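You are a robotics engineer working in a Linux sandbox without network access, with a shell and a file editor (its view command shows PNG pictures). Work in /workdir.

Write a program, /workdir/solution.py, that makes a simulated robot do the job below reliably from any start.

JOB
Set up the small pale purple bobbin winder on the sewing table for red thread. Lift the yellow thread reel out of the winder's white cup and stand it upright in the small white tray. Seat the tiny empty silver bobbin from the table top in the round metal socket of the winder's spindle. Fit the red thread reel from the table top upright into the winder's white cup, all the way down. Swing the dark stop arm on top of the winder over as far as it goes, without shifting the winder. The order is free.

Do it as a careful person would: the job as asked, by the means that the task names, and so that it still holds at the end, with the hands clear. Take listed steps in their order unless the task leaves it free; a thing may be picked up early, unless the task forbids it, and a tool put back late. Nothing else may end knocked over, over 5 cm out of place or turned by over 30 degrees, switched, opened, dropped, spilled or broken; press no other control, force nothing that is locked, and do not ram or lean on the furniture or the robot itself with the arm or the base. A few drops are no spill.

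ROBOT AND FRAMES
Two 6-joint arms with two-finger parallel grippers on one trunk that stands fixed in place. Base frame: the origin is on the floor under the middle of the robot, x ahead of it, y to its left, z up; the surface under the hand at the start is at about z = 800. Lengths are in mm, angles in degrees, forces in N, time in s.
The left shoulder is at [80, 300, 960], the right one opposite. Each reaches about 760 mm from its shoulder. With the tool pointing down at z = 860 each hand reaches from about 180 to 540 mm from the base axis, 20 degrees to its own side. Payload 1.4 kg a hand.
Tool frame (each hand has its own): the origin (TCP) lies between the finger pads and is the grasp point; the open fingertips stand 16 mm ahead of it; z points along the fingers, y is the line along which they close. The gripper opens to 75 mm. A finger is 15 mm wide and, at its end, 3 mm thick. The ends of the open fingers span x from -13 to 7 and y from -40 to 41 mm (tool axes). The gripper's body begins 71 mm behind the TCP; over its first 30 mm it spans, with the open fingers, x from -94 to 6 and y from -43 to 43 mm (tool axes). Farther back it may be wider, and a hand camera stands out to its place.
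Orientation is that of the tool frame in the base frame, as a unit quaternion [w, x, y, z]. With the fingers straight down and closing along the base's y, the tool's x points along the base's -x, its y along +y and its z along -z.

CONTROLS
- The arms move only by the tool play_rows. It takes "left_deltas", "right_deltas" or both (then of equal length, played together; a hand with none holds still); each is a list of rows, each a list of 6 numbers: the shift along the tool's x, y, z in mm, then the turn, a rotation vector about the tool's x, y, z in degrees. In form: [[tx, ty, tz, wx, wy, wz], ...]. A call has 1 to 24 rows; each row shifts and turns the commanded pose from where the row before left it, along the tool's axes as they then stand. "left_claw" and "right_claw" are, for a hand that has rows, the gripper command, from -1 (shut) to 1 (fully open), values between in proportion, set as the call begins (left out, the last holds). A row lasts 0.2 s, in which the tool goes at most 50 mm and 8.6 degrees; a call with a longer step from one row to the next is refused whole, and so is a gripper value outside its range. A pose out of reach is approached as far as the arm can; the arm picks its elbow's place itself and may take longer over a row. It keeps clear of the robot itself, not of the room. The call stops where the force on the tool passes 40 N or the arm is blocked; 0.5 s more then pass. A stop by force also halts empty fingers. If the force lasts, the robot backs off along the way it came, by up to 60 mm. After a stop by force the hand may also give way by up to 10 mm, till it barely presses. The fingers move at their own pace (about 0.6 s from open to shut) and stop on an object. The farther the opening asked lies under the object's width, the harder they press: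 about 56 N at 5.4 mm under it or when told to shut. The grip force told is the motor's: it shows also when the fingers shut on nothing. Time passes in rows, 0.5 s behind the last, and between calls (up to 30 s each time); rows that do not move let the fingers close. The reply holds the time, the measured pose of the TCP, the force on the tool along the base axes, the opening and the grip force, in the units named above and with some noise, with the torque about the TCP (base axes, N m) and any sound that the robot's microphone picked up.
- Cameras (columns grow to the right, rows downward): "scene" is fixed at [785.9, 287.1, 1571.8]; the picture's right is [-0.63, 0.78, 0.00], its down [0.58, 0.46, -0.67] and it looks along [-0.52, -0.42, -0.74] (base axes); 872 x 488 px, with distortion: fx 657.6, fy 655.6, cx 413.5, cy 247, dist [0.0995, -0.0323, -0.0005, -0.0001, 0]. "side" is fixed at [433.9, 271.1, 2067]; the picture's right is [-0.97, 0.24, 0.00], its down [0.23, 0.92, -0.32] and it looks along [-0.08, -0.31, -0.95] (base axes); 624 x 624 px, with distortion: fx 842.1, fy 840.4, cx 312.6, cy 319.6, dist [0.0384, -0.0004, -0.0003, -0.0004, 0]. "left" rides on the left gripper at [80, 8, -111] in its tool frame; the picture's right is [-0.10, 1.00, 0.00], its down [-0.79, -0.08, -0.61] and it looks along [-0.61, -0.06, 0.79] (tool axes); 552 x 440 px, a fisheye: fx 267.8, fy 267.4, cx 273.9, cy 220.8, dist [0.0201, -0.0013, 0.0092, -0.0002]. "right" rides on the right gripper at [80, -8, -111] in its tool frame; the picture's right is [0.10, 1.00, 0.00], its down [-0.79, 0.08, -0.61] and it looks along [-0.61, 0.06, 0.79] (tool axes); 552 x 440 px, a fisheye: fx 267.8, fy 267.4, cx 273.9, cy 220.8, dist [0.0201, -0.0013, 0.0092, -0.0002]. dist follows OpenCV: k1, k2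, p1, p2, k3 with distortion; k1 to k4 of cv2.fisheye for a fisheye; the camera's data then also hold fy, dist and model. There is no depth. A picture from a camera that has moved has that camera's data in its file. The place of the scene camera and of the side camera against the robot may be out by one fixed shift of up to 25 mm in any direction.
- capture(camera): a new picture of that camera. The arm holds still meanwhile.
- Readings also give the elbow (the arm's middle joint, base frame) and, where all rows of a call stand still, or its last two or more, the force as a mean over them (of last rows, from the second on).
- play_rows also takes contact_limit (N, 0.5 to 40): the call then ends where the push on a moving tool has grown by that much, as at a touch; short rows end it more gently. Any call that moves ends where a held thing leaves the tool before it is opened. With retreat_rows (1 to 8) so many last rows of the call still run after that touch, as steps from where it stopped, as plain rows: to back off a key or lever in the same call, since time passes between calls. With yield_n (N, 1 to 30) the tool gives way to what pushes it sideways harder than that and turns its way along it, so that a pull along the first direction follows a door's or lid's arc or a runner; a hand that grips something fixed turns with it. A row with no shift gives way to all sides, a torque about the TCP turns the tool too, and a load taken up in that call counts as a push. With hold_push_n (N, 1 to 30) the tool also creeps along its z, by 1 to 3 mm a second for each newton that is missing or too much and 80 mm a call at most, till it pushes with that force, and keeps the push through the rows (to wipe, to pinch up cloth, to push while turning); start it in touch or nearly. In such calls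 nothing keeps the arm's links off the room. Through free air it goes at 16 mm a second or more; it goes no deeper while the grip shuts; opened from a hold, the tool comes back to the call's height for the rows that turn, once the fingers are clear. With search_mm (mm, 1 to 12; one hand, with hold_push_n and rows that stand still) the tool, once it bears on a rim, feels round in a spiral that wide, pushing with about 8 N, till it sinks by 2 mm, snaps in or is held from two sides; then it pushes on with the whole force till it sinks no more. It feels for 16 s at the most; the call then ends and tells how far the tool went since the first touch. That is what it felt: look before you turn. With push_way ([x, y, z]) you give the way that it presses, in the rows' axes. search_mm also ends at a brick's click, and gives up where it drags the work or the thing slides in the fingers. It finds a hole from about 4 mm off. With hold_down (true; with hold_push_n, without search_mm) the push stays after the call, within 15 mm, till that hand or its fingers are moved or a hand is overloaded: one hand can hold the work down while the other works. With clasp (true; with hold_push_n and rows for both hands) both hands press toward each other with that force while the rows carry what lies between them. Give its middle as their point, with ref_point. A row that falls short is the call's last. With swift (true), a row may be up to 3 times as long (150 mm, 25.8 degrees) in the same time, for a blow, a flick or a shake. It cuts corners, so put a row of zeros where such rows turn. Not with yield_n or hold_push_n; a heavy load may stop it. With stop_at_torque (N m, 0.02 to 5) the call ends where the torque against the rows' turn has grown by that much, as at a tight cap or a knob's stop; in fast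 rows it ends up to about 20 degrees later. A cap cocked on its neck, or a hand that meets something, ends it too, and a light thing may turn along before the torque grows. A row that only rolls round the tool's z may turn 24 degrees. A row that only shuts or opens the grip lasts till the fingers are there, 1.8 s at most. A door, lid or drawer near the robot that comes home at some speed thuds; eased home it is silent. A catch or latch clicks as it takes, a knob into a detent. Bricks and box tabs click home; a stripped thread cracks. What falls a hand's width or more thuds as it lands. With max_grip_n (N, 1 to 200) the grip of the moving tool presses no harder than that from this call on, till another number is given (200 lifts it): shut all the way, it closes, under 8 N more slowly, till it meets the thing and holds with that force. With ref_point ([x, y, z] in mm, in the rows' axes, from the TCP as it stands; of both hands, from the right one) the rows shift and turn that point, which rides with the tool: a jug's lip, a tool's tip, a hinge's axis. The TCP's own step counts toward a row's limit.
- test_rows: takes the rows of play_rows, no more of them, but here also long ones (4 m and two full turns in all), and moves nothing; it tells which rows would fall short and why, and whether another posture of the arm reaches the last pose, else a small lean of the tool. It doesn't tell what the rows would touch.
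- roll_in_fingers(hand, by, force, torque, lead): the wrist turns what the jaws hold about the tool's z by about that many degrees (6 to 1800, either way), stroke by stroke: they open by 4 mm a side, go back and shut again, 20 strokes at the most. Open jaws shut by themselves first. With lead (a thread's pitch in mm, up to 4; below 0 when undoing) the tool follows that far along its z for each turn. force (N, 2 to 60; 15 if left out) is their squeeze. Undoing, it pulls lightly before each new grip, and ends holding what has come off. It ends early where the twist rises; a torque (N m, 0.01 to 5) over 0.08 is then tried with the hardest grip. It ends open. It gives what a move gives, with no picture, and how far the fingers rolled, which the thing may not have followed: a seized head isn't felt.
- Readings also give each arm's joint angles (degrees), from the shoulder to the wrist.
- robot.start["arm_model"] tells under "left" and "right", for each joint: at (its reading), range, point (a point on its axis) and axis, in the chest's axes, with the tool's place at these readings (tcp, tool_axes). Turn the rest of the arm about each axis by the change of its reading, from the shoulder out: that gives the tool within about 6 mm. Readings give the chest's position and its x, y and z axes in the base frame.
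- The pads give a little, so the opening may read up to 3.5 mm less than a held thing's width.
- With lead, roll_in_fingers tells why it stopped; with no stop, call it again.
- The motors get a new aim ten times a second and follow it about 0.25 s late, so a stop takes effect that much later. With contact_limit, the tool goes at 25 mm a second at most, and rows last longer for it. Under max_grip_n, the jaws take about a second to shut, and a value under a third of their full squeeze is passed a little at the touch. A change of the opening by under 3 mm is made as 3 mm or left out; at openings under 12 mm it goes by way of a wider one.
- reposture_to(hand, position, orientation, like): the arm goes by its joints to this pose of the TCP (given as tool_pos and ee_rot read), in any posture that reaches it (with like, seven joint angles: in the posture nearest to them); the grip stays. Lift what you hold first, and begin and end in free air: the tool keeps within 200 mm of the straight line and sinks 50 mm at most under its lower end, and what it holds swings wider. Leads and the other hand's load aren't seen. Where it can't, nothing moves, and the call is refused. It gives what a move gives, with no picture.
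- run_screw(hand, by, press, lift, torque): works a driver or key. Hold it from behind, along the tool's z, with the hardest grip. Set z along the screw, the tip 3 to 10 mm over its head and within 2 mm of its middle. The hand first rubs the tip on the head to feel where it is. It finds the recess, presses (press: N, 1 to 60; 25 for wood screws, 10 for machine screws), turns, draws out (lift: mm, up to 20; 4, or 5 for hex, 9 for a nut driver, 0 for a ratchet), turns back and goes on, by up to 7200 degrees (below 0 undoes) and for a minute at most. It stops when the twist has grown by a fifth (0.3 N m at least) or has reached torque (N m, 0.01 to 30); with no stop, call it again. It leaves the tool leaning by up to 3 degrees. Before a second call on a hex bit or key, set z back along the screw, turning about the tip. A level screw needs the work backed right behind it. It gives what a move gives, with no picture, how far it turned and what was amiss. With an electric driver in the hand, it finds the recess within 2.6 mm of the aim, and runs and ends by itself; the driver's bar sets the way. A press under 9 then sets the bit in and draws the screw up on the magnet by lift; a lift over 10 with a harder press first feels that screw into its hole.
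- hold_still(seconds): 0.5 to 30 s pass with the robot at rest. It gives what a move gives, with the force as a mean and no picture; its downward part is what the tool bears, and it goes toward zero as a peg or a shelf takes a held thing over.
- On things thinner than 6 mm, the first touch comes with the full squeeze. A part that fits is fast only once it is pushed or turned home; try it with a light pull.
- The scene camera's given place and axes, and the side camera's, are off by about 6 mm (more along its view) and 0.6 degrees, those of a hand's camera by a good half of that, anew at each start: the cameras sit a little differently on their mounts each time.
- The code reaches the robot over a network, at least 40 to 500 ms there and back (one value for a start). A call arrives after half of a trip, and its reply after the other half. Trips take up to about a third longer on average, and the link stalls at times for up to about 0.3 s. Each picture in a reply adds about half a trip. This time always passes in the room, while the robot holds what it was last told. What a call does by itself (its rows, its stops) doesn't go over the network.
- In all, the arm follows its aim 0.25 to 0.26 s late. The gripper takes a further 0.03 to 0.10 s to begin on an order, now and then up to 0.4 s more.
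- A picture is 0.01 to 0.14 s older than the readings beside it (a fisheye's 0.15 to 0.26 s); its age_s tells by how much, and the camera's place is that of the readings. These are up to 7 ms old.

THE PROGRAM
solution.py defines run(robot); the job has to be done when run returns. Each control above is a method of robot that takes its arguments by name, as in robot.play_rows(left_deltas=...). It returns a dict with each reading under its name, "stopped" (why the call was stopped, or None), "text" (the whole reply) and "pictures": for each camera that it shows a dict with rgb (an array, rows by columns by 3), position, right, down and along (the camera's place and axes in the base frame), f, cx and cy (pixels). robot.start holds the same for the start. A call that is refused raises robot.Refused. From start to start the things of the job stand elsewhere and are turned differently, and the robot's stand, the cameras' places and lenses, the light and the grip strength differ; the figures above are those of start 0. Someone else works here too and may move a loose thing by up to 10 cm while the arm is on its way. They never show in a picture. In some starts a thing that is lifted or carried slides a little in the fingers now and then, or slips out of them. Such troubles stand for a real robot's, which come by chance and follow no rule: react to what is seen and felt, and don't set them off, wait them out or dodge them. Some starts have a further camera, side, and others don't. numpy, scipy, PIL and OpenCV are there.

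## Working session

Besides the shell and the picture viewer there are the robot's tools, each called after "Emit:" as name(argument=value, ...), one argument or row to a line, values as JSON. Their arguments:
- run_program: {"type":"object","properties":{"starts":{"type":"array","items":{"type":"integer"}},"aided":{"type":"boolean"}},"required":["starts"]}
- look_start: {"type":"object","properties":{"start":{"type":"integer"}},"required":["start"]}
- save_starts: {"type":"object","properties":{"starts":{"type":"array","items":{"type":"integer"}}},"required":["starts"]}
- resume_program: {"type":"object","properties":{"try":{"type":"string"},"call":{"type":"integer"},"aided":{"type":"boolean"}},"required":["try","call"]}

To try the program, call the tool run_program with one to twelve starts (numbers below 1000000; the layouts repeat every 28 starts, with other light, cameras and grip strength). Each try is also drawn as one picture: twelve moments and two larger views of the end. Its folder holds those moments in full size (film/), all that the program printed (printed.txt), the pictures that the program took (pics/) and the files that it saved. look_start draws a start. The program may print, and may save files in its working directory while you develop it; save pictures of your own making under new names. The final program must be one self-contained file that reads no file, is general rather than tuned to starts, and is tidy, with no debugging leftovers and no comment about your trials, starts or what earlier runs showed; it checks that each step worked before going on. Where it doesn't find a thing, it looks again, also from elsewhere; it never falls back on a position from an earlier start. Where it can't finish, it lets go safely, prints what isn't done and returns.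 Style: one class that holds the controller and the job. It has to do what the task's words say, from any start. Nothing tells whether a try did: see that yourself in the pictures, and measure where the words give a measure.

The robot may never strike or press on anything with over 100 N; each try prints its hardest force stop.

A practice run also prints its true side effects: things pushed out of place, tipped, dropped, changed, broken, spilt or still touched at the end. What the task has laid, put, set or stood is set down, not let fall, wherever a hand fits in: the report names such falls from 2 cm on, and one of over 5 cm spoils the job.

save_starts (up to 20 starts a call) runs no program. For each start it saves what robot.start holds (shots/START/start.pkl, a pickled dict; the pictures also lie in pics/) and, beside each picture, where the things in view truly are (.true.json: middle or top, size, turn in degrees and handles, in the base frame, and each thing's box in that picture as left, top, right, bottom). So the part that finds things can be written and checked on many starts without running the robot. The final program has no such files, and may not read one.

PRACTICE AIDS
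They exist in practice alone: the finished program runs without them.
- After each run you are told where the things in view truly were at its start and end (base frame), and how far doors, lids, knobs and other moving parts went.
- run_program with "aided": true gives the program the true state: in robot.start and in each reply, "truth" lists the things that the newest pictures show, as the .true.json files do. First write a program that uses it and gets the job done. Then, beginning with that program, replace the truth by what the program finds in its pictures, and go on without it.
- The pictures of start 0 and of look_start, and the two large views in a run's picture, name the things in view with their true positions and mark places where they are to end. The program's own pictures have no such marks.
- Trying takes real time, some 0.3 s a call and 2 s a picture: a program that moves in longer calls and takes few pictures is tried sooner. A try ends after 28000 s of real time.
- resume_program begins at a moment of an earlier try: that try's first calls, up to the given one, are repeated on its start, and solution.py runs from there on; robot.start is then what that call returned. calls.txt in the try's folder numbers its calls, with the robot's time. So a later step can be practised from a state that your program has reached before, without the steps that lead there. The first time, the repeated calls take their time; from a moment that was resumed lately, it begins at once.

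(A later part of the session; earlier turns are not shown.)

```bash
cd /workdir/dev; sed -n 331,612p p1_helpers.py; cat st.sh; cat sm.sh
```

```text
    change = inner - outer
    step = np.where(tints.any(-1), (change * tints).sum(-1), np.linalg.norm(change, axis=-1) / 1.7)
    return step, step / (0.04 + (inner + outer).mean(-1))


def trace(view, outline, frame, reach):
    """Seeks each edge point across its edge: the points, the pixels found, the normals, the hits."""
    rows, pixels, normals = lay_out(view, outline, frame)
    if not len(rows):
        return rows[:, :3], pixels, normals, np.zeros(0, bool)
    offsets = np.arange(-reach - 1.5, reach + 1.6, 0.5)
    profile = sample(view["light"], pixels[:, None] + offsets[:, None] * normals[:, None])
    step, strength = contrast(profile[:, :-4], profile[:, 4:], rows[:, None, 9:])
    peaks = (step[:, 1:-1] >= step[:, :-2]) & (step[:, 1:-1] >= step[:, 2:]) & (strength[:, 1:-1] > 0.08)
    merit = peaks * np.minimum(strength[:, 1:-1], 0.5) * (1 - 0.5 * np.abs(offsets[3:-3]) / reach)
    best, index = merit.argmax(1) + 1, np.arange(len(rows))
    a, b, c = (step[index, best + k] for k in (-1, 0, 1))
    offset = offsets[best + 2] + 0.25 * np.clip((c - a) / np.maximum(2 * b - a - c, 1e-9), -1, 1)
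    return rows[:, :3], pixels + normals * offset[:, None], normals, merit.max(1) > 0


def fit_outline(view, outline, start, spread, reaches=(5, 3, 2, 1.5), expected=None):
    """The fit that lays the outline on the picture's edges, within a spread of the expected pose."""
    frame, expected = start, start if expected is None else expected
    prior = 0.5 / np.asarray(spread, float)
    for reach in reaches:
        points, found, normals, hit = trace(view, outline, frame, reach)
        if hit.sum() < 8:
            return NO_FIT
        for _ in range(3):
            tried = [frame] + [nudged(frame, 0.01 * axis) for axis in np.eye(6)]
            miss = ((project(view, np.stack([apply(f, points) for f in tried])) - found) * normals).sum(-1)
            slope = (miss[1:] - miss[0]) / 0.01
            weight = hit / (1 + (miss[0] / (0.25 * reach)) ** 2)
            frame = nudged(frame, -np.linalg.solve(
                (slope * weight) @ slope.T + np.diag(prior ** 2),
                (slope * weight) @ miss[0] + prior ** 2 * step_between(expected, frame)))
    on_edge = hit & (np.abs(miss[0]) < 0.8)
    return Fit(frame, on_edge.mean(), int(on_edge.sum()), np.linalg.norm((frame - view["eye"])[:3, 3]))


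def scan_outline(view, outline, frame, shifts):
    """The pose, among shifted ones, at which the outline meets the most contrast."""
    rows, _, normals = lay_out({**view, "hidden": 0 * view["hidden"]}, outline, frame)
    if not len(rows):
        return frame
    pixels = project(view, apply(frame, rows[:, :3]) + shifts[:, None])
    inner, outer = (sample(view["light"], pixels + way * normals, method=cv2.INTER_LINEAR) for way in (-1, 1))
    merit = np.clip(contrast(inner, outer, rows[:, 9:])[1], 0, 0.3)
    return shifted(frame, shifts[np.where(is_open(view, pixels), merit, 0.06).mean(1).argmax()])


def crossing(sightings, height):
    """The point that best agrees with sightings (eye, point), each sure of its way but less of its range."""
    weight = np.diag([0, 0, 1 / 3.0 ** 2])
    total = weight @ (UP * height)
    for eye, point in sightings:
        distance, along = np.linalg.norm(point - eye), np.outer(*[unit(point - eye)] * 2)
        trust = (np.eye(3) - along) / (0.003 * distance) ** 2 + along / (7e-5 * distance ** 2) ** 2
        weight, total = weight + trust, total + trust @ point
    return np.linalg.solve(weight, total)


def grid(*spans):
    """Shifts that fill a box; each span is (direction, how far either way, spacing)."""
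    runs = [np.arange(-far, far + 1e-6, spacing)[:, None] * way for way, far, spacing in spans]
    return np.array([sum(parts) for parts in itertools.product(*runs)])


# ---------------------------------------------------------------- finding things

# For each thing: its outline, the half size of its box, and the height at which its colour is
# sought, with the least and the greatest area that the patch may have there.
KINDS = {
    "winder": (winder_outline, (56, 90, 27.5), 40, (4000, 60000)),
    "tray": (tray_outline, (35, 65, 7), 8, (3500, 16000)),
    "bobbin": (bobbin_outline, (10.3, 10.3, 5.8), 8, (90, 1300)),
    "red": (reel_outline, (14.3, 14.3, 28), 22, (100, 7000)),
    "yellow": (reel_outline, (14.3, 14.3, 28), 22, (100, 7000)),
}
REELS = ("red", "yellow")
# The stretch of table that is searched, in cells of 2 mm.
CELLS = np.stack(np.meshgrid(np.arange(200, 760, 2.0), np.arange(-580, 380, 2.0), [0], indexing="ij"), -1)[:, :, 0]


def colour_mask(view, name, on_wood=True):
    """The pixels that may belong to a thing. The bobbin is a mirror: on wood it is anything else, elsewhere dark."""
    red, green, blue = cv2.split(np.log(cv2.GaussianBlur(view["rgb"], (0, 0), 0.8) + 3))
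    purple = red + blue - 2 * green
    if name == "winder":
        return (blue > red - 0.35) & (purple > 0.03) & (green > np.log(50))
    if name == "tray":
        return (blue > red - 0.35) & (purple < 0.06) & (green > np.log(85))
    if name == "red":
        return (red > green + 0.35) & (purple > 0.2) & (red > np.log(30))
    if name == "yellow":
        return (green > blue + 0.85) & (red < green + 0.5) & (green > np.log(25))
    usual = np.log(cv2.medianBlur(np.clip(view["rgb"], 0, 255).astype(np.uint8), 61) + 3.0)
    if not on_wood:
        return green < usual[..., 1] - 0.3
    return (blue - red > np.minimum(usual[..., 2] - usual[..., 0] + 0.2, -0.4)) | (green < usual[..., 1] - 0.8)


def patches(view, name, floor):
    """The places on a level where a patch of the thing's colour and size shows."""
    _, _, height, (least, most) = KINDS[name]
    pixels, colour = project(view, CELLS + UP * (floor + height)), colour_mask(view, name, floor == TABLE)
    mask = sample(colour.astype(np.uint8), pixels, 0, cv2.INTER_NEAREST) & is_open(view, pixels)
    _, _, boxes, middles = cv2.connectedComponentsWithStats(cv2.morphologyEx(mask, cv2.MORPH_CLOSE, np.ones((3, 3))))
    return [CELLS[int(row), int(column)] + UP * floor for box, (column, row) in zip(boxes[1:], middles[1:])
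            if least < 4 * box[4] < most and max(box[2:4]) ** 2 < 8 * box[4]]


def socket_shades(view, winder):
    """The brightness just inside the socket's near rim, and where a seated bobbin's top would lie.

    Both are given against that of the winder's top. A bobbin casts the first into deep shade.
    """
    near = np.radians(bearing(apply(inverse(winder), view["eye"][:3, 3]) - SOCKET)) + np.linspace(-0.9, 0.9, 12)
    rings = ring(9, SOCKET_RIM, near), ring(5, SOCKET[2] + BOBBIN_HEIGHT, np.arange(12) / 2), ring(26, BODY_TOP, near)
    pixels = project(view, apply(winder, np.stack(rings) + SOCKET * [1, 1, 0]))
    gap, face, top = np.median(sample(view["rgb"], pixels).mean(-1), axis=1)
    return gap / top, face / top


def shows_colour(view, name, frame):
    """Whether the thread of a reel at this pose has that reel's colour, even in the hand's shade."""
    facing = level(bearing(apply(inverse(frame), view["eye"][:3, 3])))
    pixels = project(view, apply(frame, np.linspace(UP * 18, UP * 42, 10) + THREAD_RADIUS * facing))[None]
    mask = colour_mask({**view, "rgb": 3 * view["rgb"]}, name)
    return sample(mask.astype(np.uint8), pixels, 0, cv2.INTER_NEAREST).mean() > 0.4


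def shows_hole(view, frame):
    """Whether the dark hole that marks a reel's top is where this pose has it. None if that end is out of sight."""
    rings = np.stack([ring(radius, REEL_HEIGHT, np.arange(12) / 2) for radius in (0.5, 2, 3.5, 9)])
    pixels = project(view, apply(frame, rings))
    if unit(apply(inverse(frame), view["eye"][:3, 3]) - UP * REEL_HEIGHT)[2] < 0.3 or not is_open(view, pixels).all():
        return None
    shades = sample(view["rgb"], pixels).mean(-1)
    return bool(shades[:-1].min() < 0.6 * np.median(shades[-1]))


def spot_winder(view):
    """The winder's fit, sought in the whole picture without trusting the camera's place."""
    shifts = grid((AHEAD, 32, 4), (LEFT, 32, 4), (UP, 16, 8))
    for point, yaw in itertools.product(patches(view, "winder", TABLE), sorted(range(-180, 180, 10), key=abs)):
        start = scan_outline(view, winder_outline, standing(point, yaw), shifts)
        fit = fit_outline(view, winder_outline, start, (20, 20, 20, 5, 5, 10), (10, 8, 5, 3, 2, 1.5))
        if fit.share > 0.75 and fit.count > 120:
            return fit
    return NO_FIT


def table_map(views):
    """The y of the table's right edge, and for each cell how far off the nearest large fixture is
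    and how far the bare top reaches round it."""
    wood, other = np.zeros((2, *CELLS.shape[:2]), np.uint8)
    for view in views:
        pixels = project(view, CELLS + UP * TABLE)
        red, _, blue = cv2.split(sample(view["rgb"], pixels, 0, cv2.INTER_LINEAR))
        seen = is_open(view, pixels).astype(np.uint8)
        wood |= cv2.morphologyEx(seen & (blue < 0.62 * red), cv2.MORPH_OPEN, np.ones((5, 5)))
        other |= seen
    top = cv2.fillConvexPoly(np.zeros_like(wood), cv2.convexHull(cv2.findNonZero(wood)), 1)
    fixtures = cv2.morphologyEx(top & other & (1 - wood), cv2.MORPH_OPEN, np.ones((25, 25)))
    return (CELLS[0, np.argmax(wood.sum(0) > 40), 1],
            *(2 * cv2.distanceTransform(free, cv2.DIST_L2, 5) for free in (1 - fixtures, wood)))


def cell_values(cells, points):
    rows, columns = np.clip((points - CELLS[0, 0])[..., :2] / 2, 0, np.array(cells.shape) - 1).astype(int).T
    return cells[rows, columns]


def height_of(name):
    return 2 * KINDS[name][1][2]


def middle_of(name, frame):
    return apply(frame, UP * height_of(name) / 2)


def lying(name, point, yaw):
    """The pose of a round thing that lies on its side over a point. Its own x points down."""
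    axes = turn(UP * yaw) @ turn(LEFT * 90)
    return pose(point + UP * KINDS[name][1][0] - axes[:, 2] * height_of(name) / 2, axes)


def flipped(name, frame):
    """The pose of a round thing with its ends changed over."""
    return frame @ pose(UP * height_of(name), turn(AHEAD * 180))


def is_fallen(frame):
    return lean_of(frame) > 45


def solid_of(name, frame):
    """The thing at a pose as a convex point cloud."""
    half = np.array(KINDS[name][1], float)
    if half[0] == half[1]:
        return apply(frame, drum_points(half[0], 0, 2 * half[2]))
    return apply(frame, box_points(half * [-1, -1, 0], half * [1, 1, 2]))


def boxes_of(name):
    """The room that a thing takes, as boxes (middle, half size) in its own frame."""
    half = np.array(KINDS[name][1], float)
    if name == "winder":
        return [(UP * half[2], half), (CUP, (19, 19, CUP_RIM - CUP[2])), (PIVOT + LEVER_MIDDLE, LEVER_HALF)]
    if name == "tray":
        return [(np.zeros(3), (*TRAY_HALF, TRAY_FLOOR))] + [
            (UP * half[2] + way * (half - 1.5), np.where(way, 1.5, half)) for way in (AHEAD, -AHEAD, LEFT, -LEFT)]
    return [(UP * half[2], half)]


def gap_to(points, name, frame):
    local = apply(inverse(frame), points)
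    return min(np.linalg.norm(np.maximum(np.abs(local - middle) - half, 0), axis=1).min()
               for middle, half in boxes_of(name))


# ---------------------------------------------------------------- kinematics

def arm_of(start, hand):
    model, chest = start["arm_model"][hand], np.array(start["chest position"])
    limits = np.array(model["range"])[JOINTS].T + [[4], [-4]]
    limits[0, 2] = ELBOW_LEAST
    return {"points": np.array(model["point"])[JOINTS] + chest, "axes": unit(np.array(model["axis"])[JOINTS]),
            "rest": np.array(model["at"])[JOINTS], "limits": limits,
            "tool": pose(model["tcp"] + chest, Rotation.from_matrix(np.transpose(model["tool_axes"])).as_matrix())}


def forward(arm, angles):
    """The tool's pose at these joint angles, and its change for one degree of each joint."""
    frame, points, axes = np.eye(4), [], []
    for point, axis, angle in zip(arm["points"], arm["axes"], angles - arm["rest"]):
        points.append(apply(frame, point))
        axes.append(frame[:3, :3] @ axis)
        swing = turn(axis * angle)
        frame = frame @ pose(point - swing @ point, swing)
    tool = frame @ arm["tool"]
    return tool, np.vstack([np.radians(np.cross(axes, tool[:3, 3] - points)).T, np.transpose(axes)])


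def rows_between(arm, start, end):
    """The fewest rows that lead the joints evenly from one set of angles to another."""
    for count in itertools.count(1):
        frames = [forward(arm, angles)[0] for angles in np.linspace(start, end, count + 1)]
        rows = np.array([step_between(a, b).reshape(2, 3) @ a[:3, :3] for a, b in zip(frames, frames[1:])])
        if (np.linalg.norm(rows, axis=2) < (48, 8.4)).all():
            return rows.reshape(-1, 6).tolist()


def joint_step(arm, angles, target, damping=0.003):
    """The change of the joints that brings the tool toward a pose, and how far off it is."""
    weight = np.repeat([1, 3], 3)
    tool, slope = forward(arm, angles)
    miss, slope = step_between(tool, target) * weight, slope * weight[:, None]
    return np.linalg.solve(slope.T @ slope + damping * np.eye(6), slope.T @ miss), np.linalg.norm(miss)


def solve_joints(arm, target, angles):
    """The joint angles for a tool pose, or None where it is out of reach."""
    for _ in range(25):
        change, miss = joint_step(arm, angles, target)
        if miss < 0.01:
            return angles
        angles = np.clip(angles + change * min(1, 20 / np.abs(change).max()), *arm["limits"])
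    return None


def calibrated(arm, mount, sightings, winder):
    """The arm with its joints' zeros set so that all sightings put the winder in one level place."""
    def misses(values):
        trial, frame = {**arm, "rest": arm["rest"] - values[:6]}, nudged(winder, values[6:].dot(np.eye(6)[[0, 1, 5]]))
        steps = [step_between(frame, forward(trial, angles)[0] @ mount @ seen) for angles, seen in sightings]
        return np.r_[values[:6] / ZERO_SPREAD, (steps / np.repeat([1, 0.3], 3)).ravel()]

    values = least_squares(misses, np.zeros(9), loss="soft_l1", f_scale=2).x
    return {**arm, "rest": arm["rest"] - values[:6]}, nudged(winder, values[6:].dot(np.eye(6)[[0, 1, 5]]))
#!/bin/sh
# per start: large in-hand changes, number of looks per put, bobbin's last states
for d in /workdir/runs/$1_start*; do python - "$d" <<'P'
import re,sys
L=open(sys.argv[1]+'/say.txt').read().split('\n'); out=[]; n=0; last=[]
for l in L:
    m=re.search(r'held (\w+) w ([\d.]+) \[([^]]*)\] \(([\d.]+)',l)
    if m:
        v=[float(x) for x in m[3].split()]
        if abs(v[0])>1.8 or abs(v[1])>1.8 or abs(v[2])>3 or float(m[4])<0.5: out.append(f'HELD {m[1]} {v} {m[4]}')
    if '> put' in l: n=0; last=[]
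    if 'me [' in l: n+=1; last.append(re.search(r'me \[([^]]*)\]',l)[1].split()[2])
    m=re.search(r'< put (\w+) (\w+)',l)
    if m: out.append(f'{m[1][0]}:'+','.join(last))
    if re.search(r'fetch|free_hand|> find|settle',l) and '<' not in l: out.append(re.sub(r' +',' ',l.split('] ',1)[1])[:45])
print(sys.argv[1].split('start')[-1],' '.join(out))
P
done
#!/bin/sh
# short view of a say.txt
grep -v -E '^\S+ \S+ \S+ (spot|>)' /workdir/runs/$1*/say.txt | grep -E "${2:-.}" | sed -E 's/ +/ /g; s/\[ /[/g' | cut -c1-140
```

Emit:
run_program(
  starts=[100,101,102,103,104,105,106,107,108,109,110,111],
)

```text
start 100: the program ran to its end; ended at 227 s after 194 calls; force stops 0; side effects: none; picture: runs/029_start100/film.png
truly, at the start (base frame, mm): thread reel middle [590.0, -35.0, 883.0], turned 90.0 degrees; bobbin tray top [420.0, -110.0, 803.0], turned 90.0 degrees; empty bobbin middle [503.0, 152.0, 806.0], turned 62.0 degrees; winder spindle top [590.0, -110.0, 858.0], turned -90.0 degrees; thread reel middle [539.0, -334.0, 828.0], turned 112.0 degrees; winder reel cup top [590.0, -35.0, 855.0], turned -90.0 degrees; bobbin winder stop arm middle [580.0, -153.0, 867.0], turned to 0.0 degrees (shut 0.0, open 25.0); sewing machine power switch middle [535.0, 190.0, 832.0], turned to -0.0 degrees (shut 0.0, open 24.0); wound bobbin middle [575.0, 350.0, 866.0], turned 90.0 degrees; bobbin winder power switch middle [520.0, -145.0, 829.0], turned to -0.0 degrees (shut 0.0, open 24.0); bobbin tray middle [420.0, -110.0, 807.0], turned 90.0 degrees; sewing machine stitch dial middle [590.0, 210.0, 940.0], turned to -60.0 degrees (shut -60.0, open 60.0); sewing machine middle [642.0, 378.0, 953.0], turned -90.0 degrees; sewing machine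 speed dial middle [590.0, 205.0, 1040.0], turned to -60.0 degrees (shut -60.0, open 60.0); bobbin winder spindle middle [590.0, -110.0, 858.0], turned to -0.0 degrees (shut 0.0, open 360.0); sewing machine start key middle [598.0, 480.0, 975.0], slid to -0.0 (shut 0.0, open 3.0)
truly, at the end (base frame, mm): thread reel middle [426.0, -106.0, 832.0], turned 91.0 degrees; bobbin tray top [420.0, -110.0, 803.0], turned 90.0 degrees; empty bobbin middle [590.0, -109.0, 864.0], turned 36.0 degrees; winder spindle top [590.0, -110.0, 858.0], turned -110.0 degrees; thread reel middle [588.0, -36.0, 883.0], turned 141.0 degrees; winder reel cup top [590.0, -35.0, 855.0], turned -90.0 degrees; bobbin winder stop arm middle [583.0, -141.0, 867.0], turned to 25.0 degrees (shut 0.0, open 25.0); bobbin tray middle [420.0, -110.0, 807.0], turned 90.0 degrees; bobbin winder power switch middle [520.0, -145.0, 829.0], turned to -0.0 degrees (shut 0.0, open 24.0); sewing machine start key middle [598.0, 480.0, 975.0], slid to -0.0 (shut 0.0, open 3.0); wound bobbin middle [575.0, 350.0, 866.0], turned 90.0 degrees; bobbin winder spindle middle [590.0, -110.0, 858.0], turned to -20.5 degrees (shut 0.0, open 360.0); sewing machine needle bar middle [638.0, 480.0, 917.0], slid to -0.0 (shut 0.0, open 18.0); sewing machine power switch middle [535.0, 190.0, 832.0], turned to -0.0 degrees (shut 0.0, open 24.0); bobbin winder middle [580.0, -90.0, 834.0], turned -90.0 degrees; sewing machine stitch dial middle [590.0, 210.0, 940.0], turned to -60.0 degrees (shut -60.0, open 60.0)
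truly, parts that move: bobbin winder stop arm turns from 0 (shut) to 25 (open) degrees: 0 at the start, 0 to 25 on the way, 25 at the end; sewing machine power switch turns from 0 (shut) to 24 (open) degrees: -0 at the start, -0 to -0 on the way, -0 at the end; bobbin winder power switch turns from 0 (shut) to 24 (open) degrees: -0 at the start, -0 to -0 on the way, -0 at the end; sewing machine stitch dial turns from -60 (shut) to 60 (open) degrees: -60 at the start, -60 to -60 on the way, -60 at the end; sewing machine speed dial turns from -60 (shut) to 60 (open) degrees: -60 at the start, -60 to -60 on the way, -60 at the end; bobbin winder spindle turns from 0 (shut) to 360 (open) degrees: -0 at the start, -20.6 to -0 on the way, -20.5 at the end; sewing machine start key slides from 0 (shut) to 3 (open) mm: -0 at the start, -0 to -0 on the way, -0 at the end; sewing machine needle bar slides from 0 (shut) to 18 (open) mm: -0 at the start, -0 to -0 on the way, -0 at the end

start 101: the program ran to its end; ended at 196 s after 176 calls; force stops 0; side effects: none; picture: runs/029_start101/film.png
truly, at the start (base frame, mm): thread reel middle [540.0, -35.0, 883.0], turned 90.0 degrees; bobbin tray top [370.0, -110.0, 803.0], turned 90.0 degrees; empty bobbin middle [401.0, 93.0, 806.0], turned -76.0 degrees; winder spindle top [540.0, -110.0, 858.0], turned -90.0 degrees; thread reel middle [535.0, -330.0, 828.0], turned -121.0 degrees; winder reel cup top [540.0, -35.0, 855.0], turned -90.0 degrees; bobbin winder stop arm middle [530.0, -153.0, 867.0], turned to 0.0 degrees (shut 0.0, open 25.0); wound bobbin middle [525.0, 350.0, 866.0], turned 90.0 degrees; sewing machine power switch middle [485.0, 190.0, 832.0], turned to -0.0 degrees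 (shut 0.0, open 24.0); sewing machine stitch dial middle [540.0, 210.0, 940.0], turned to -60.0 degrees (shut -60.0, open 60.0); bobbin winder power switch middle [470.0, -145.0, 829.0], turned to -0.0 degrees (shut 0.0, open 24.0); sewing machine middle [592.0, 378.0, 953.0], turned -90.0 degrees; bobbin tray middle [370.0, -110.0, 807.0], turned 90.0 degrees; sewing machine speed dial middle [540.0, 205.0, 1040.0], turned to -60.0 degrees (shut -60.0, open 60.0); bobbin winder spindle middle [540.0, -110.0, 858.0], turned to -0.0 degrees (shut 0.0, open 360.0); sewing machine start key middle [548.0, 480.0, 975.0], slid to -0.0 (shut 0.0, open 3.0)
truly, at the end (base frame, mm): thread reel middle [369.0, -110.0, 832.0], turned 93.0 degrees; bobbin tray top [371.0, -109.0, 803.0], turned 90.0 degrees; empty bobbin middle [541.0, -110.0, 864.0], turned -103.0 degrees; winder spindle top [540.0, -110.0, 858.0], turned -83.0 degrees; thread reel middle [539.0, -35.0, 883.0], turned -89.0 degrees; winder reel cup top [540.0, -35.0, 855.0], turned -90.0 degrees; bobbin winder stop arm middle [533.0, -141.0, 867.0], turned to 25.0 degrees (shut 0.0, open 25.0); bobbin winder power switch middle [470.0, -145.0, 829.0], turned to -0.0 degrees (shut 0.0, open 24.0); bobbin tray middle [371.0, -109.0, 807.0], turned 90.0 degrees; sewing machine start key middle [548.0, 480.0, 975.0], slid to -0.0 (shut 0.0, open 3.0); wound bobbin middle [525.0, 350.0, 866.0], turned 90.0 degrees; sewing machine needle bar middle [588.0, 480.0, 917.0], slid to -0.0 (shut 0.0, open 18.0); bobbin winder spindle middle [540.0, -110.0, 858.0], turned to 7.2 degrees (shut 0.0, open 360.0); sewing machine middle [592.0, 378.0, 953.0], turned -90.0 degrees; sewing machine stitch dial middle [540.0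, 210.0, 940.0], turned to -60.0 degrees (shut -60.0, open 60.0); bobbin winder middle [530.0, -90.0, 834.0], turned -90.0 degrees
truly, parts that move: bobbin winder stop arm turns from 0 (shut) to 25 (open) degrees: 0 at the start, 0 to 25 on the way, 25 at the end; sewing machine power switch turns from 0 (shut) to 24 (open) degrees: -0 at the start, -0 to -0 on the way, -0 at the end; sewing machine stitch dial turns from -60 (shut) to 60 (open) degrees: -60 at the start, -60 to -60 on the way, -60 at the end; bobbin winder power switch turns from 0 (shut) to 24 (open) degrees: -0 at the start, -0 to -0 on the way, -0 at the end; sewing machine speed dial turns from -60 (shut) to 60 (open) degrees: -60 at the start, -60 to -60 on the way, -60 at the end; bobbin winder spindle turns from 0 (shut) to 360 (open) degrees: -0 at the start, -0 to 10 on the way, 7.2 at the end; sewing machine start key slides from 0 (shut) to 3 (open) mm: -0 at the start, -0 to -0 on the way, -0 at the end; sewing machine needle bar slides from 0 (shut) to 18 (open) mm: -0 at the start, -0 to -0 on the way, -0 at the end

start 102: the program ran to its end; ended at 239 s after 183 calls; force stops 0; side effects: none; picture: runs/029_start102/film.png
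truly, at the start (base frame, mm): thread reel middle [590.0, -35.0, 883.0], turned 90.0 degrees; bobbin tray top [420.0, -110.0, 803.0], turned 90.0 degrees; empty bobbin middle [427.0, 166.0, 806.0], turned 42.0 degrees; winder spindle top [590.0, -110.0, 858.0], turned -90.0 degrees; thread reel middle [457.0, -339.0, 828.0], turned -114.0 degrees; winder reel cup top [590.0, -35.0, 855.0], turned -90.0 degrees; bobbin winder stop arm middle [580.0, -153.0, 867.0], turned to 0.0 degrees (shut 0.0, open 25.0); sewing machine power switch middle [535.0, 190.0, 832.0], turned to -0.0 degrees (shut 0.0, open 24.0); wound bobbin middle [575.0, 350.0, 866.0], turned 90.0 degrees; bobbin winder power switch middle [520.0, -145.0, 829.0], turned to -0.0 degrees (shut 0.0, open 24.0); bobbin tray middle [420.0, -110.0, 807.0], turned 90.0 degrees; sewing machine stitch dial middle [590.0, 210.0, 940.0], turned to -60.0 degrees (shut -60.0, open 60.0); sewing machine middle [642.0, 378.0, 953.0], turned -90.0 degrees; sewing machine speed dial middle [590.0, 205.0, 1040.0], turned to -60.0 degrees (shut -60.0, open 60.0); bobbin winder spindle middle [590.0, -110.0, 858.0], turned to -0.0 degrees (shut 0.0, open 360.0); sewing machine start key middle [598.0, 480.0, 975.0], slid to -0.0 (shut 0.0, open 3.0)
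truly, at the end (base frame, mm): thread reel middle [423.0, -106.0, 832.0], turned 92.0 degrees; bobbin tray top [421.0, -110.0, 803.0], turned 90.0 degrees; empty bobbin middle [591.0, -110.0, 864.0], turned 7.0 degrees; winder spindle top [590.0, -110.0, 858.0], turned -86.0 degrees; thread reel middle [588.0, -36.0, 883.0], turned -79.0 degrees; winder reel cup top [590.0, -35.0, 855.0], turned -90.0 degrees; bobbin winder stop arm middle [583.0, -141.0, 867.0], turned to 25.0 degrees (shut 0.0, open 25.0); bobbin tray middle [421.0, -110.0, 807.0], turned 90.0 degrees; bobbin winder power switch middle [520.0, -145.0, 829.0], turned to -0.0 degrees (shut 0.0, open 24.0); sewing machine start key middle [598.0, 480.0, 975.0], slid to -0.0 (shut 0.0, open 3.0); wound bobbin middle [575.0, 350.0, 866.0], turned 90.0 degrees; bobbin winder spindle middle [590.0, -110.0, 858.0], turned to 3.7 degrees (shut 0.0, open 360.0); bobbin winder middle [580.0, -90.0, 834.0], turned -90.0 degrees; sewing machine needle bar middle [638.0, 480.0, 917.0], slid to -0.0 (shut 0.0, open 18.0); sewing machine middle [642.0, 378.0, 953.0], turned -90.0 degrees; sewing machine power switch middle [535.0, 190.0, 832.0], turned to -0.0 degrees (shut 0.0, open 24.0)
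truly, parts that move: bobbin winder stop arm turns from 0 (shut) to 25 (open) degrees: 0 at the start, 0 to 25 on the way, 25 at the end; sewing machine power switch turns from 0 (shut) to 24 (open) degrees: -0 at the start, -0 to -0 on the way, -0 at the end; bobbin winder power switch turns from 0 (shut) to 24 (open) degrees: -0 at the start, -0 to -0 on the way, -0 at the end; sewing machine stitch dial turns from -60 (shut) to 60 (open) degrees: -60 at the start, -60 to -60 on the way, -60 at the end; sewing machine speed dial turns from -60 (shut) to 60 (open) degrees: -60 at the start, -60 to -60 on the way, -60 at the end; bobbin winder spindle turns from 0 (shut) to 360 (open) degrees: -0 at the start, -0 to 5.7 on the way, 3.7 at the end; sewing machine start key slides from 0 (shut) to 3 (open) mm: -0 at the start, -0 to -0 on the way, -0 at the end; sewing machine needle bar slides from 0 (shut) to 18 (open) mm: -0 at the start, -0 to -0 on the way, -0 at the end

start 103: the program ran to its end; ended at 237 s after 171 calls; force stops 0; side effects: none; picture: runs/029_start103/film.png
truly, at the start (base frame, mm): thread reel middle [540.0, -35.0, 883.0], turned 90.0 degrees; bobbin tray top [370.0, -110.0, 803.0], turned 90.0 degrees; empty bobbin middle [385.0, 62.0, 806.0], turned 5.0 degrees; winder spindle top [540.0, -110.0, 858.0], turned -90.0 degrees; thread reel middle [463.0, -397.0, 828.0], turned 119.0 degrees; winder reel cup top [540.0, -35.0, 855.0], turned -90.0 degrees; bobbin winder stop arm middle [530.0, -153.0, 867.0], turned to 0.0 degrees (shut 0.0, open 25.0); wound bobbin middle [525.0, 350.0, 866.0], turned 90.0 degrees; sewing machine power switch middle [485.0, 190.0, 832.0], turned to -0.0 degrees (shut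 0.0, open 24.0); sewing machine stitch dial middle [540.0, 210.0, 940.0], turned to -60.0 degrees (shut -60.0, open 60.0); bobbin winder power switch middle [470.0, -145.0, 829.0], turned to -0.0 degrees (shut 0.0, open 24.0); sewing machine middle [592.0, 378.0, 953.0], turned -90.0 degrees; bobbin tray middle [370.0, -110.0, 807.0], turned 90.0 degrees; sewing machine speed dial middle [540.0, 205.0, 1040.0], turned to -60.0 degrees (shut -60.0, open 60.0); bobbin winder spindle middle [540.0, -110.0, 858.0], turned to -0.0 degrees (shut 0.0, open 360.0); sewing machine start key middle [548.0, 480.0, 975.0], slid to -0.0 (shut 0.0, open 3.0)
truly, at the end (base frame, mm): thread reel middle [374.0, -108.0, 832.0], turned 93.0 degrees; bobbin tray top [371.0, -109.0, 803.0], turned 90.0 degrees; empty bobbin middle [539.0, -110.0, 864.0], turned -17.0 degrees; winder spindle top [540.0, -110.0, 858.0], turned -106.0 degrees; thread reel middle [538.0, -35.0, 883.0], turned -167.0 degrees; winder reel cup top [540.0, -35.0, 855.0], turned -90.0 degrees; bobbin winder stop arm middle [533.0, -141.0, 867.0], turned to 25.0 degrees (shut 0.0, open 25.0); bobbin winder power switch middle [470.0, -145.0, 829.0], turned to -0.0 degrees (shut 0.0, open 24.0); bobbin tray middle [371.0, -109.0, 807.0], turned 90.0 degrees; sewing machine start key middle [548.0, 480.0, 975.0], slid to -0.0 (shut 0.0, open 3.0); wound bobbin middle [525.0, 350.0, 866.0], turned 90.0 degrees; bobbin winder spindle middle [540.0, -110.0, 858.0], turned to -16.3 degrees (shut 0.0, open 360.0); sewing machine needle bar middle [588.0, 480.0, 917.0], slid to -0.0 (shut 0.0, open 18.0); bobbin winder middle [530.0, -90.0, 834.0], turned -90.0 degrees; sewing machine middle [592.0, 378.0, 953.0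], turned -90.0 degrees; sewing machine stitch dial middle [540.0, 210.0, 940.0], turned to -60.0 degrees (shut -60.0, open 60.0)
truly, parts that move: bobbin winder stop arm turns from 0 (shut) to 25 (open) degrees: 0 at the start, 0 to 25 on the way, 25 at the end; sewing machine power switch turns from 0 (shut) to 24 (open) degrees: -0 at the start, -0 to -0 on the way, -0 at the end; sewing machine stitch dial turns from -60 (shut) to 60 (open) degrees: -60 at the start, -60 to -60 on the way, -60 at the end; bobbin winder power switch turns from 0 (shut) to 24 (open) degrees: -0 at the start, -0 to -0 on the way, -0 at the end; sewing machine speed dial turns from -60 (shut) to 60 (open) degrees: -60 at the start, -60 to -60 on the way, -60 at the end; bobbin winder spindle turns from 0 (shut) to 360 (open) degrees: -0 at the start, -16.3 to -0 on the way, -16.3 at the end; sewing machine start key slides from 0 (shut) to 3 (open) mm: -0 at the start, -0 to -0 on the way, -0 at the end; sewing machine needle bar slides from 0 (shut) to 18 (open) mm: -0 at the start, -0 to -0 on the way, -0 at the end

start 104: the program ran to its end; ended at 198 s after 186 calls; force stops 0; side effects: none; picture: runs/029_start104/film.png
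truly, at the start (base frame, mm): thread reel middle [590.0, -35.0, 883.0], turned 90.0 degrees; bobbin tray top [420.0, -110.0, 803.0], turned 90.0 degrees; empty bobbin middle [412.0, 12.0, 806.0], turned 121.0 degrees; winder spindle top [590.0, -110.0, 858.0], turned -90.0 degrees; thread reel middle [591.0, -279.0, 828.0], turned 6.0 degrees; winder reel cup top [590.0, -35.0, 855.0], turned -90.0 degrees; bobbin winder stop arm middle [580.0, -153.0, 867.0], turned to 0.0 degrees (shut 0.0, open 25.0); sewing machine power switch middle [535.0, 190.0, 832.0], turned to -0.0 degrees (shut 0.0, open 24.0); wound bobbin middle [575.0, 350.0, 866.0], turned 90.0 degrees; bobbin winder power switch middle [520.0, -145.0, 829.0], turned to -0.0 degrees (shut 0.0, open 24.0); bobbin tray middle [420.0, -110.0, 807.0], turned 90.0 degrees; sewing machine stitch dial middle [590.0, 210.0, 940.0], turned to -60.0 degrees (shut -60.0, open 60.0); sewing machine middle [642.0, 378.0, 953.0], turned -90.0 degrees; sewing machine speed dial middle [590.0, 205.0, 1040.0], turned to -60.0 degrees (shut -60.0, open 60.0); bobbin winder spindle middle [590.0, -110.0, 858.0], turned to -0.0 degrees (shut 0.0, open 360.0); sewing machine start key middle [598.0, 480.0, 975.0], slid to -0.0 (shut 0.0, open 3.0)
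truly, at the end (base frame, mm): thread reel middle [425.0, -106.0, 832.0], turned 92.0 degrees; bobbin tray top [421.0, -110.0, 803.0], turned 90.0 degrees; empty bobbin middle [590.0, -110.0, 864.0], turned 91.0 degrees; winder spindle top [590.0, -110.0, 858.0], turned -89.0 degrees; thread reel middle [588.0, -36.0, 883.0], turned 29.0 degrees; winder reel cup top [590.0, -35.0, 855.0], turned -90.0 degrees; bobbin winder stop arm middle [583.0, -141.0, 867.0], turned to 25.0 degrees (shut 0.0, open 25.0); bobbin tray middle [421.0, -110.0, 807.0], turned 90.0 degrees; bobbin winder power switch middle [520.0, -145.0, 829.0], turned to -0.0 degrees (shut 0.0, open 24.0); sewing machine start key middle [598.0, 480.0, 975.0], slid to -0.0 (shut 0.0, open 3.0); wound bobbin middle [575.0, 350.0, 866.0], turned 90.0 degrees; bobbin winder spindle middle [590.0, -110.0, 858.0], turned to 0.5 degrees (shut 0.0, open 360.0); bobbin winder middle [580.0, -90.0, 834.0], turned -90.0 degrees; sewing machine needle bar middle [638.0, 480.0, 917.0], slid to -0.0 (shut 0.0, open 18.0); sewing machine power switch middle [535.0, 190.0, 832.0], turned to -0.0 degrees (shut 0.0, open 24.0); sewing machine stitch dial middle [590.0, 210.0, 940.0], turned to -60.0 degrees (shut -60.0, open 60.0)
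truly, parts that move: bobbin winder stop arm turns from 0 (shut) to 25 (open) degrees: 0 at the start, 0 to 25 on the way, 25 at the end; sewing machine power switch turns from 0 (shut) to 24 (open) degrees: -0 at the start, -0 to -0 on the way, -0 at the end; bobbin winder power switch turns from 0 (shut) to 24 (open) degrees: -0 at the start, -0 to -0 on the way, -0 at the end; sewing machine stitch dial turns from -60 (shut) to 60 (open) degrees: -60 at the start, -60 to -60 on the way, -60 at the end; sewing machine speed dial turns from -60 (shut) to 60 (open) degrees: -60 at the start, -60 to -60 on the way, -60 at the end; bobbin winder spindle turns from 0 (shut) to 360 (open) degrees: -0 at the start, -0 to 0.5 on the way, 0.5 at the end; sewing machine start key slides from 0 (shut) to 3 (open) mm: -0 at the start, -0 to -0 on the way, -0 at the end; sewing machine needle bar slides from 0 (shut) to 18 (open) mm: -0 at the start, -0 to -0 on the way, -0 at the end

start 105: the program ran to its end; ended at 197 s after 183 calls; force stops 0; side effects: none; picture: runs/029_start105/film.png
truly, at the start (base frame, mm): thread reel middle [590.0, -85.0, 883.0], turned 90.0 degrees; bobbin tray top [420.0, -160.0, 803.0], turned 90.0 degrees; empty bobbin middle [448.0, 23.0, 806.0], turned 171.0 degrees; winder spindle top [590.0, -160.0, 858.0], turned -90.0 degrees; thread reel middle [439.0, -306.0, 828.0], turned -175.0 degrees; winder reel cup top [590.0, -85.0, 855.0], turned -90.0 degrees; bobbin winder stop arm middle [580.0, -203.0, 867.0], turned to 0.0 degrees (shut 0.0, open 25.0); bobbin tray middle [420.0, -160.0, 807.0], turned 90.0 degrees; bobbin winder power switch middle [520.0, -195.0, 829.0], turned to -0.0 degrees (shut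 0.0, open 24.0); wound bobbin middle [575.0, 300.0, 866.0], turned 90.0 degrees; sewing machine power switch middle [535.0, 140.0, 832.0], turned to -0.0 degrees (shut 0.0, open 24.0); bobbin winder spindle middle [590.0, -160.0, 858.0], turned to -0.0 degrees (shut 0.0, open 360.0); sewing machine stitch dial middle [590.0, 160.0, 940.0], turned to -60.0 degrees (shut -60.0, open 60.0); bobbin winder middle [580.0, -140.0, 834.0], turned -90.0 degrees; sewing machine middle [642.0, 328.0, 953.0], turned -90.0 degrees; sewing machine start key middle [598.0, 430.0, 975.0], slid to -0.0 (shut 0.0, open 3.0)
truly, at the end (base frame, mm): thread reel middle [426.0, -159.0, 832.0], turned 89.0 degrees; bobbin tray top [421.0, -160.0, 803.0], turned 90.0 degrees; empty bobbin middle [590.0, -160.0, 864.0], turned 147.0 degrees; winder spindle top [590.0, -160.0, 858.0], turned -81.0 degrees; thread reel middle [588.0, -85.0, 883.0], turned -153.0 degrees; winder reel cup top [590.0, -85.0, 855.0], turned -90.0 degrees; bobbin winder stop arm middle [583.0, -191.0, 867.0], turned to 25.0 degrees (shut 0.0, open 25.0); bobbin tray middle [421.0, -160.0, 807.0], turned 90.0 degrees; bobbin winder power switch middle [520.0, -195.0, 829.0], turned to -0.0 degrees (shut 0.0, open 24.0); sewing machine start key middle [598.0, 430.0, 975.0], slid to -0.0 (shut 0.0, open 3.0); bobbin winder spindle middle [590.0, -160.0, 858.0], turned to 9.4 degrees (shut 0.0, open 360.0); bobbin winder middle [580.0, -140.0, 834.0], turned -90.0 degrees; wound bobbin middle [575.0, 300.0, 866.0], turned 90.0 degrees; sewing machine needle bar middle [638.0, 430.0, 917.0], slid to -0.0 (shut 0.0, open 18.0); sewing machine presser foot middle [656.0, 470.0, 914.0], slid to 11.9 (shut 0.0, open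 12.0); sewing machine middle [642.0, 328.0, 953.0], turned -90.0 degrees
truly, parts that move: bobbin winder stop arm turns from 0 (shut) to 25 (open) degrees: 0 at the start, 0 to 25 on the way, 25 at the end; bobbin winder power switch turns from 0 (shut) to 24 (open) degrees: -0 at the start, -0 to -0 on the way, -0 at the end; sewing machine power switch turns from 0 (shut) to 24 (open) degrees: -0 at the start, -0 to -0 on the way, -0 at the end; bobbin winder spindle turns from 0 (shut) to 360 (open) degrees: -0 at the start, -0 to 9.8 on the way, 9.4 at the end; sewing machine stitch dial turns from -60 (shut) to 60 (open) degrees: -60 at the start, -60 to -60 on the way, -60 at the end; sewing machine start key slides from 0 (shut) to 3 (open) mm: -0 at the start, -0 to -0 on the way, -0 at the end; sewing machine needle bar slides from 0 (shut) to 18 (open) mm: -0 at the start, -0 to -0 on the way, -0 at the end; sewing machine presser foot slides from 0 (shut) to 12 (open) mm: 11.9 at the start, 11.9 to 11.9 on the way, 11.9 at the end

start 106: the program ran to its end; ended at 226 s after 181 calls; force stops 0; side effects: none; picture: runs/029_start106/film.png
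truly, at the start (base frame, mm): thread reel middle [590.0, -35.0, 883.0], turned 90.0 degrees; bobbin tray top [420.0, -110.0, 803.0], turned 90.0 degrees; empty bobbin middle [536.0, 90.0, 806.0], turned -172.0 degrees; winder spindle top [590.0, -110.0, 858.0], turned -90.0 degrees; thread reel middle [540.0, -297.0, 828.0], turned 158.0 degrees; winder reel cup top [590.0, -35.0, 855.0], turned -90.0 degrees; bobbin winder stop arm middle [580.0, -153.0, 867.0], turned to 0.0 degrees (shut 0.0, open 25.0); sewing machine power switch middle [535.0, 190.0, 832.0], turned to -0.0 degrees (shut 0.0, open 24.0); wound bobbin middle [575.0, 350.0, 866.0], turned 90.0 degrees; bobbin winder power switch middle [520.0, -145.0, 829.0], turned to -0.0 degrees (shut 0.0, open 24.0); bobbin tray middle [420.0, -110.0, 807.0], turned 90.0 degrees; sewing machine stitch dial middle [590.0, 210.0, 940.0], turned to -60.0 degrees (shut -60.0, open 60.0); sewing machine middle [642.0, 378.0, 953.0], turned -90.0 degrees; sewing machine speed dial middle [590.0, 205.0, 1040.0], turned to -60.0 degrees (shut -60.0, open 60.0); bobbin winder spindle middle [590.0, -110.0, 858.0], turned to -0.0 degrees (shut 0.0, open 360.0); sewing machine start key middle [598.0, 480.0, 975.0], slid to -0.0 (shut 0.0, open 3.0)
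truly, at the end (base frame, mm): thread reel middle [423.0, -108.0, 832.0], turned 91.0 degrees; bobbin tray top [421.0, -110.0, 803.0], turned 90.0 degrees; empty bobbin middle [590.0, -109.0, 864.0], turned 167.0 degrees; winder spindle top [590.0, -110.0, 858.0], turned -86.0 degrees; thread reel middle [588.0, -36.0, 883.0], turned -175.0 degrees; winder reel cup top [590.0, -35.0, 855.0], turned -90.0 degrees; bobbin winder stop arm middle [583.0, -141.0, 867.0], turned to 25.0 degrees (shut 0.0, open 25.0); bobbin tray middle [421.0, -110.0, 807.0], turned 90.0 degrees; bobbin winder power switch middle [520.0, -145.0, 829.0], turned to -0.0 degrees (shut 0.0, open 24.0); sewing machine start key middle [598.0, 480.0, 975.0], slid to -0.0 (shut 0.0, open 3.0); wound bobbin middle [575.0, 350.0, 866.0], turned 90.0 degrees; bobbin winder spindle middle [590.0, -110.0, 858.0], turned to 4.1 degrees (shut 0.0, open 360.0); sewing machine needle bar middle [638.0, 480.0, 917.0], slid to -0.0 (shut 0.0, open 18.0); bobbin winder middle [580.0, -90.0, 834.0], turned -90.0 degrees; sewing machine power switch middle [535.0, 190.0, 832.0], turned to -0.0 degrees (shut 0.0, open 24.0); sewing machine middle [642.0, 378.0, 953.0], turned -90.0 degrees
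truly, parts that move: bobbin winder stop arm turns from 0 (shut) to 25 (open) degrees: 0 at the start, 0 to 25 on the way, 25 at the end; sewing machine power switch turns from 0 (shut) to 24 (open) degrees: -0 at the start, -0 to -0 on the way, -0 at the end; bobbin winder power switch turns from 0 (shut) to 24 (open) degrees: -0 at the start, -0 to -0 on the way, -0 at the end; sewing machine stitch dial turns from -60 (shut) to 60 (open) degrees: -60 at the start, -60 to -60 on the way, -60 at the end; sewing machine speed dial turns from -60 (shut) to 60 (open) degrees: -60 at the start, -60 to -60 on the way, -60 at the end; bobbin winder spindle turns from 0 (shut) to 360 (open) degrees: -0 at the start, -0 to 5.1 on the way, 4.1 at the end; sewing machine start key slides from 0 (shut) to 3 (open) mm: -0 at the start, -0 to -0 on the way, -0 at the end; sewing machine needle bar slides from 0 (shut) to 18 (open) mm: -0 at the start, -0 to -0 on the way, -0 at the end

start 107: the program ran to its end; ended at 239 s after 183 calls; force stops 0; side effects: none; picture: runs/029_start107/film.png
truly, at the start (base frame, mm): thread reel middle [590.0, -85.0, 883.0], turned 90.0 degrees; bobbin tray top [420.0, -160.0, 803.0], turned 90.0 degrees; empty bobbin middle [474.0, -57.0, 806.0], turned 84.0 degrees; winder spindle top [590.0, -160.0, 858.0], turned -90.0 degrees; thread reel middle [367.0, -260.0, 828.0], turned -62.0 degrees; winder reel cup top [590.0, -85.0, 855.0], turned -90.0 degrees; bobbin winder stop arm middle [580.0, -203.0, 867.0], turned to 0.0 degrees (shut 0.0, open 25.0); bobbin tray middle [420.0, -160.0, 807.0], turned 90.0 degrees; bobbin winder power switch middle [520.0, -195.0, 829.0], turned to -0.0 degrees (shut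 0.0, open 24.0); wound bobbin middle [575.0, 300.0, 866.0], turned 90.0 degrees; sewing machine power switch middle [535.0, 140.0, 832.0], turned to -0.0 degrees (shut 0.0, open 24.0); bobbin winder spindle middle [590.0, -160.0, 858.0], turned to -0.0 degrees (shut 0.0, open 360.0); sewing machine stitch dial middle [590.0, 160.0, 940.0], turned to -60.0 degrees (shut -60.0, open 60.0); bobbin winder middle [580.0, -140.0, 834.0], turned -90.0 degrees; sewing machine middle [642.0, 328.0, 953.0], turned -90.0 degrees; sewing machine start key middle [598.0, 430.0, 975.0], slid to -0.0 (shut 0.0, open 3.0)
truly, at the end (base frame, mm): thread reel middle [425.0, -159.0, 832.0], turned 90.0 degrees; bobbin tray top [421.0, -159.0, 803.0], turned 90.0 degrees; empty bobbin middle [591.0, -160.0, 864.0], turned 67.0 degrees; winder spindle top [590.0, -160.0, 858.0], turned -103.0 degrees; thread reel middle [589.0, -85.0, 883.0], turned -47.0 degrees; winder reel cup top [590.0, -85.0, 855.0], turned -90.0 degrees; bobbin winder stop arm middle [583.0, -191.0, 867.0], turned to 25.0 degrees (shut 0.0, open 25.0); bobbin tray middle [421.0, -159.0, 807.0], turned 90.0 degrees; bobbin winder power switch middle [520.0, -195.0, 829.0], turned to -0.0 degrees (shut 0.0, open 24.0); bobbin winder spindle middle [590.0, -160.0, 858.0], turned to -12.7 degrees (shut 0.0, open 360.0); sewing machine start key middle [598.0, 430.0, 975.0], slid to -0.0 (shut 0.0, open 3.0); bobbin winder middle [580.0, -140.0, 834.0], turned -90.0 degrees; wound bobbin middle [575.0, 300.0, 866.0], turned 90.0 degrees; sewing machine needle bar middle [638.0, 430.0, 917.0], slid to -0.0 (shut 0.0, open 18.0); sewing machine presser foot middle [656.0, 470.0, 914.0], slid to 11.9 (shut 0.0, open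 12.0); sewing machine middle [642.0, 328.0, 953.0], turned -90.0 degrees
truly, parts that move: bobbin winder stop arm turns from 0 (shut) to 25 (open) degrees: 0 at the start, 0 to 25 on the way, 25 at the end; bobbin winder power switch turns from 0 (shut) to 24 (open) degrees: -0 at the start, -0 to -0 on the way, -0 at the end; sewing machine power switch turns from 0 (shut) to 24 (open) degrees: -0 at the start, -0 to -0 on the way, -0 at the end; bobbin winder spindle turns from 0 (shut) to 360 (open) degrees: -0 at the start, -12.7 to -0 on the way, -12.7 at the end; sewing machine stitch dial turns from -60 (shut) to 60 (open) degrees: -60 at the start, -60 to -60 on the way, -60 at the end; sewing machine start key slides from 0 (shut) to 3 (open) mm: -0 at the start, -0 to -0 on the way, -0 at the end; sewing machine needle bar slides from 0 (shut) to 18 (open) mm: -0 at the start, -0 to -0 on the way, -0 at the end; sewing machine presser foot slides from 0 (shut) to 12 (open) mm: 11.9 at the start, 11.9 to 11.9 on the way, 11.9 at the end

start 108: the program ran to its end; ended at 194 s after 182 calls; force stops 0; side effects: none; picture: runs/029_start108/film.png
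truly, at the start (base frame, mm): thread reel middle [590.0, -85.0, 883.0], turned 90.0 degrees; bobbin tray top [420.0, -160.0, 803.0], turned 90.0 degrees; empty bobbin middle [401.0, 1.0, 806.0], turned -131.0 degrees; winder spindle top [590.0, -160.0, 858.0], turned -90.0 degrees; thread reel middle [494.0, -298.0, 828.0], turned 166.0 degrees; winder reel cup top [590.0, -85.0, 855.0], turned -90.0 degrees; bobbin winder stop arm middle [580.0, -203.0, 867.0], turned to 0.0 degrees (shut 0.0, open 25.0); bobbin tray middle [420.0, -160.0, 807.0], turned 90.0 degrees; bobbin winder power switch middle [520.0, -195.0, 829.0], turned to -0.0 degrees (shut 0.0, open 24.0); wound bobbin middle [575.0, 300.0, 866.0], turned 90.0 degrees; sewing machine power switch middle [535.0, 140.0, 832.0], turned to -0.0 degrees (shut 0.0, open 24.0); bobbin winder spindle middle [590.0, -160.0, 858.0], turned to -0.0 degrees (shut 0.0, open 360.0); sewing machine stitch dial middle [590.0, 160.0, 940.0], turned to -60.0 degrees (shut -60.0, open 60.0); bobbin winder middle [580.0, -140.0, 834.0], turned -90.0 degrees; sewing machine middle [642.0, 328.0, 953.0], turned -90.0 degrees; sewing machine start key middle [598.0, 430.0, 975.0], slid to -0.0 (shut 0.0, open 3.0)
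truly, at the end (base frame, mm): thread reel middle [423.0, -160.0, 832.0], turned 90.0 degrees; bobbin tray top [420.0, -160.0, 803.0], turned 90.0 degrees; empty bobbin middle [591.0, -160.0, 864.0], turned -159.0 degrees; winder spindle top [590.0, -160.0, 858.0], turned -93.0 degrees; thread reel middle [591.0, -84.0, 883.0], turned -172.0 degrees; winder reel cup top [590.0, -85.0, 855.0], turned -90.0 degrees; bobbin winder stop arm middle [583.0, -191.0, 867.0], turned to 25.0 degrees (shut 0.0, open 25.0); bobbin tray middle [420.0, -160.0, 807.0], turned 90.0 degrees; bobbin winder power switch middle [520.0, -195.0, 829.0], turned to -0.0 degrees (shut 0.0, open 24.0); sewing machine start key middle [598.0, 430.0, 975.0], slid to -0.0 (shut 0.0, open 3.0); bobbin winder spindle middle [590.0, -160.0, 858.0], turned to -2.7 degrees (shut 0.0, open 360.0); bobbin winder middle [580.0, -140.0, 834.0], turned -90.0 degrees; wound bobbin middle [575.0, 300.0, 866.0], turned 90.0 degrees; sewing machine needle bar middle [638.0, 430.0, 917.0], slid to -0.0 (shut 0.0, open 18.0); sewing machine presser foot middle [656.0, 470.0, 914.0], slid to 11.9 (shut 0.0, open 12.0); sewing machine middle [642.0, 328.0, 953.0], turned -90.0 degrees
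truly, parts that move: bobbin winder stop arm turns from 0 (shut) to 25 (open) degrees: 0 at the start, 0 to 25 on the way, 25 at the end; bobbin winder power switch turns from 0 (shut) to 24 (open) degrees: -0 at the start, -0 to -0 on the way, -0 at the end; sewing machine power switch turns from 0 (shut) to 24 (open) degrees: -0 at the start, -0 to -0 on the way, -0 at the end; bobbin winder spindle turns from 0 (shut) to 360 (open) degrees: -0 at the start, -2.8 to -0 on the way, -2.7 at the end; sewing machine stitch dial turns from -60 (shut) to 60 (open) degrees: -60 at the start, -60 to -60 on the way, -60 at the end; sewing machine start key slides from 0 (shut) to 3 (open) mm: -0 at the start, -0 to -0 on the way, -0 at the end; sewing machine presser foot slides from 0 (shut) to 12 (open) mm: 11.9 at the start, 11.9 to 11.9 on the way, 11.9 at the end; sewing machine needle bar slides from 0 (shut) to 18 (open) mm: -0 at the start, -0 to -0 on the way, -0 at the end

start 109: the program ran to its end; ended at 255 s after 169 calls; force stops 0; side effects: none; picture: runs/029_start109/film.png
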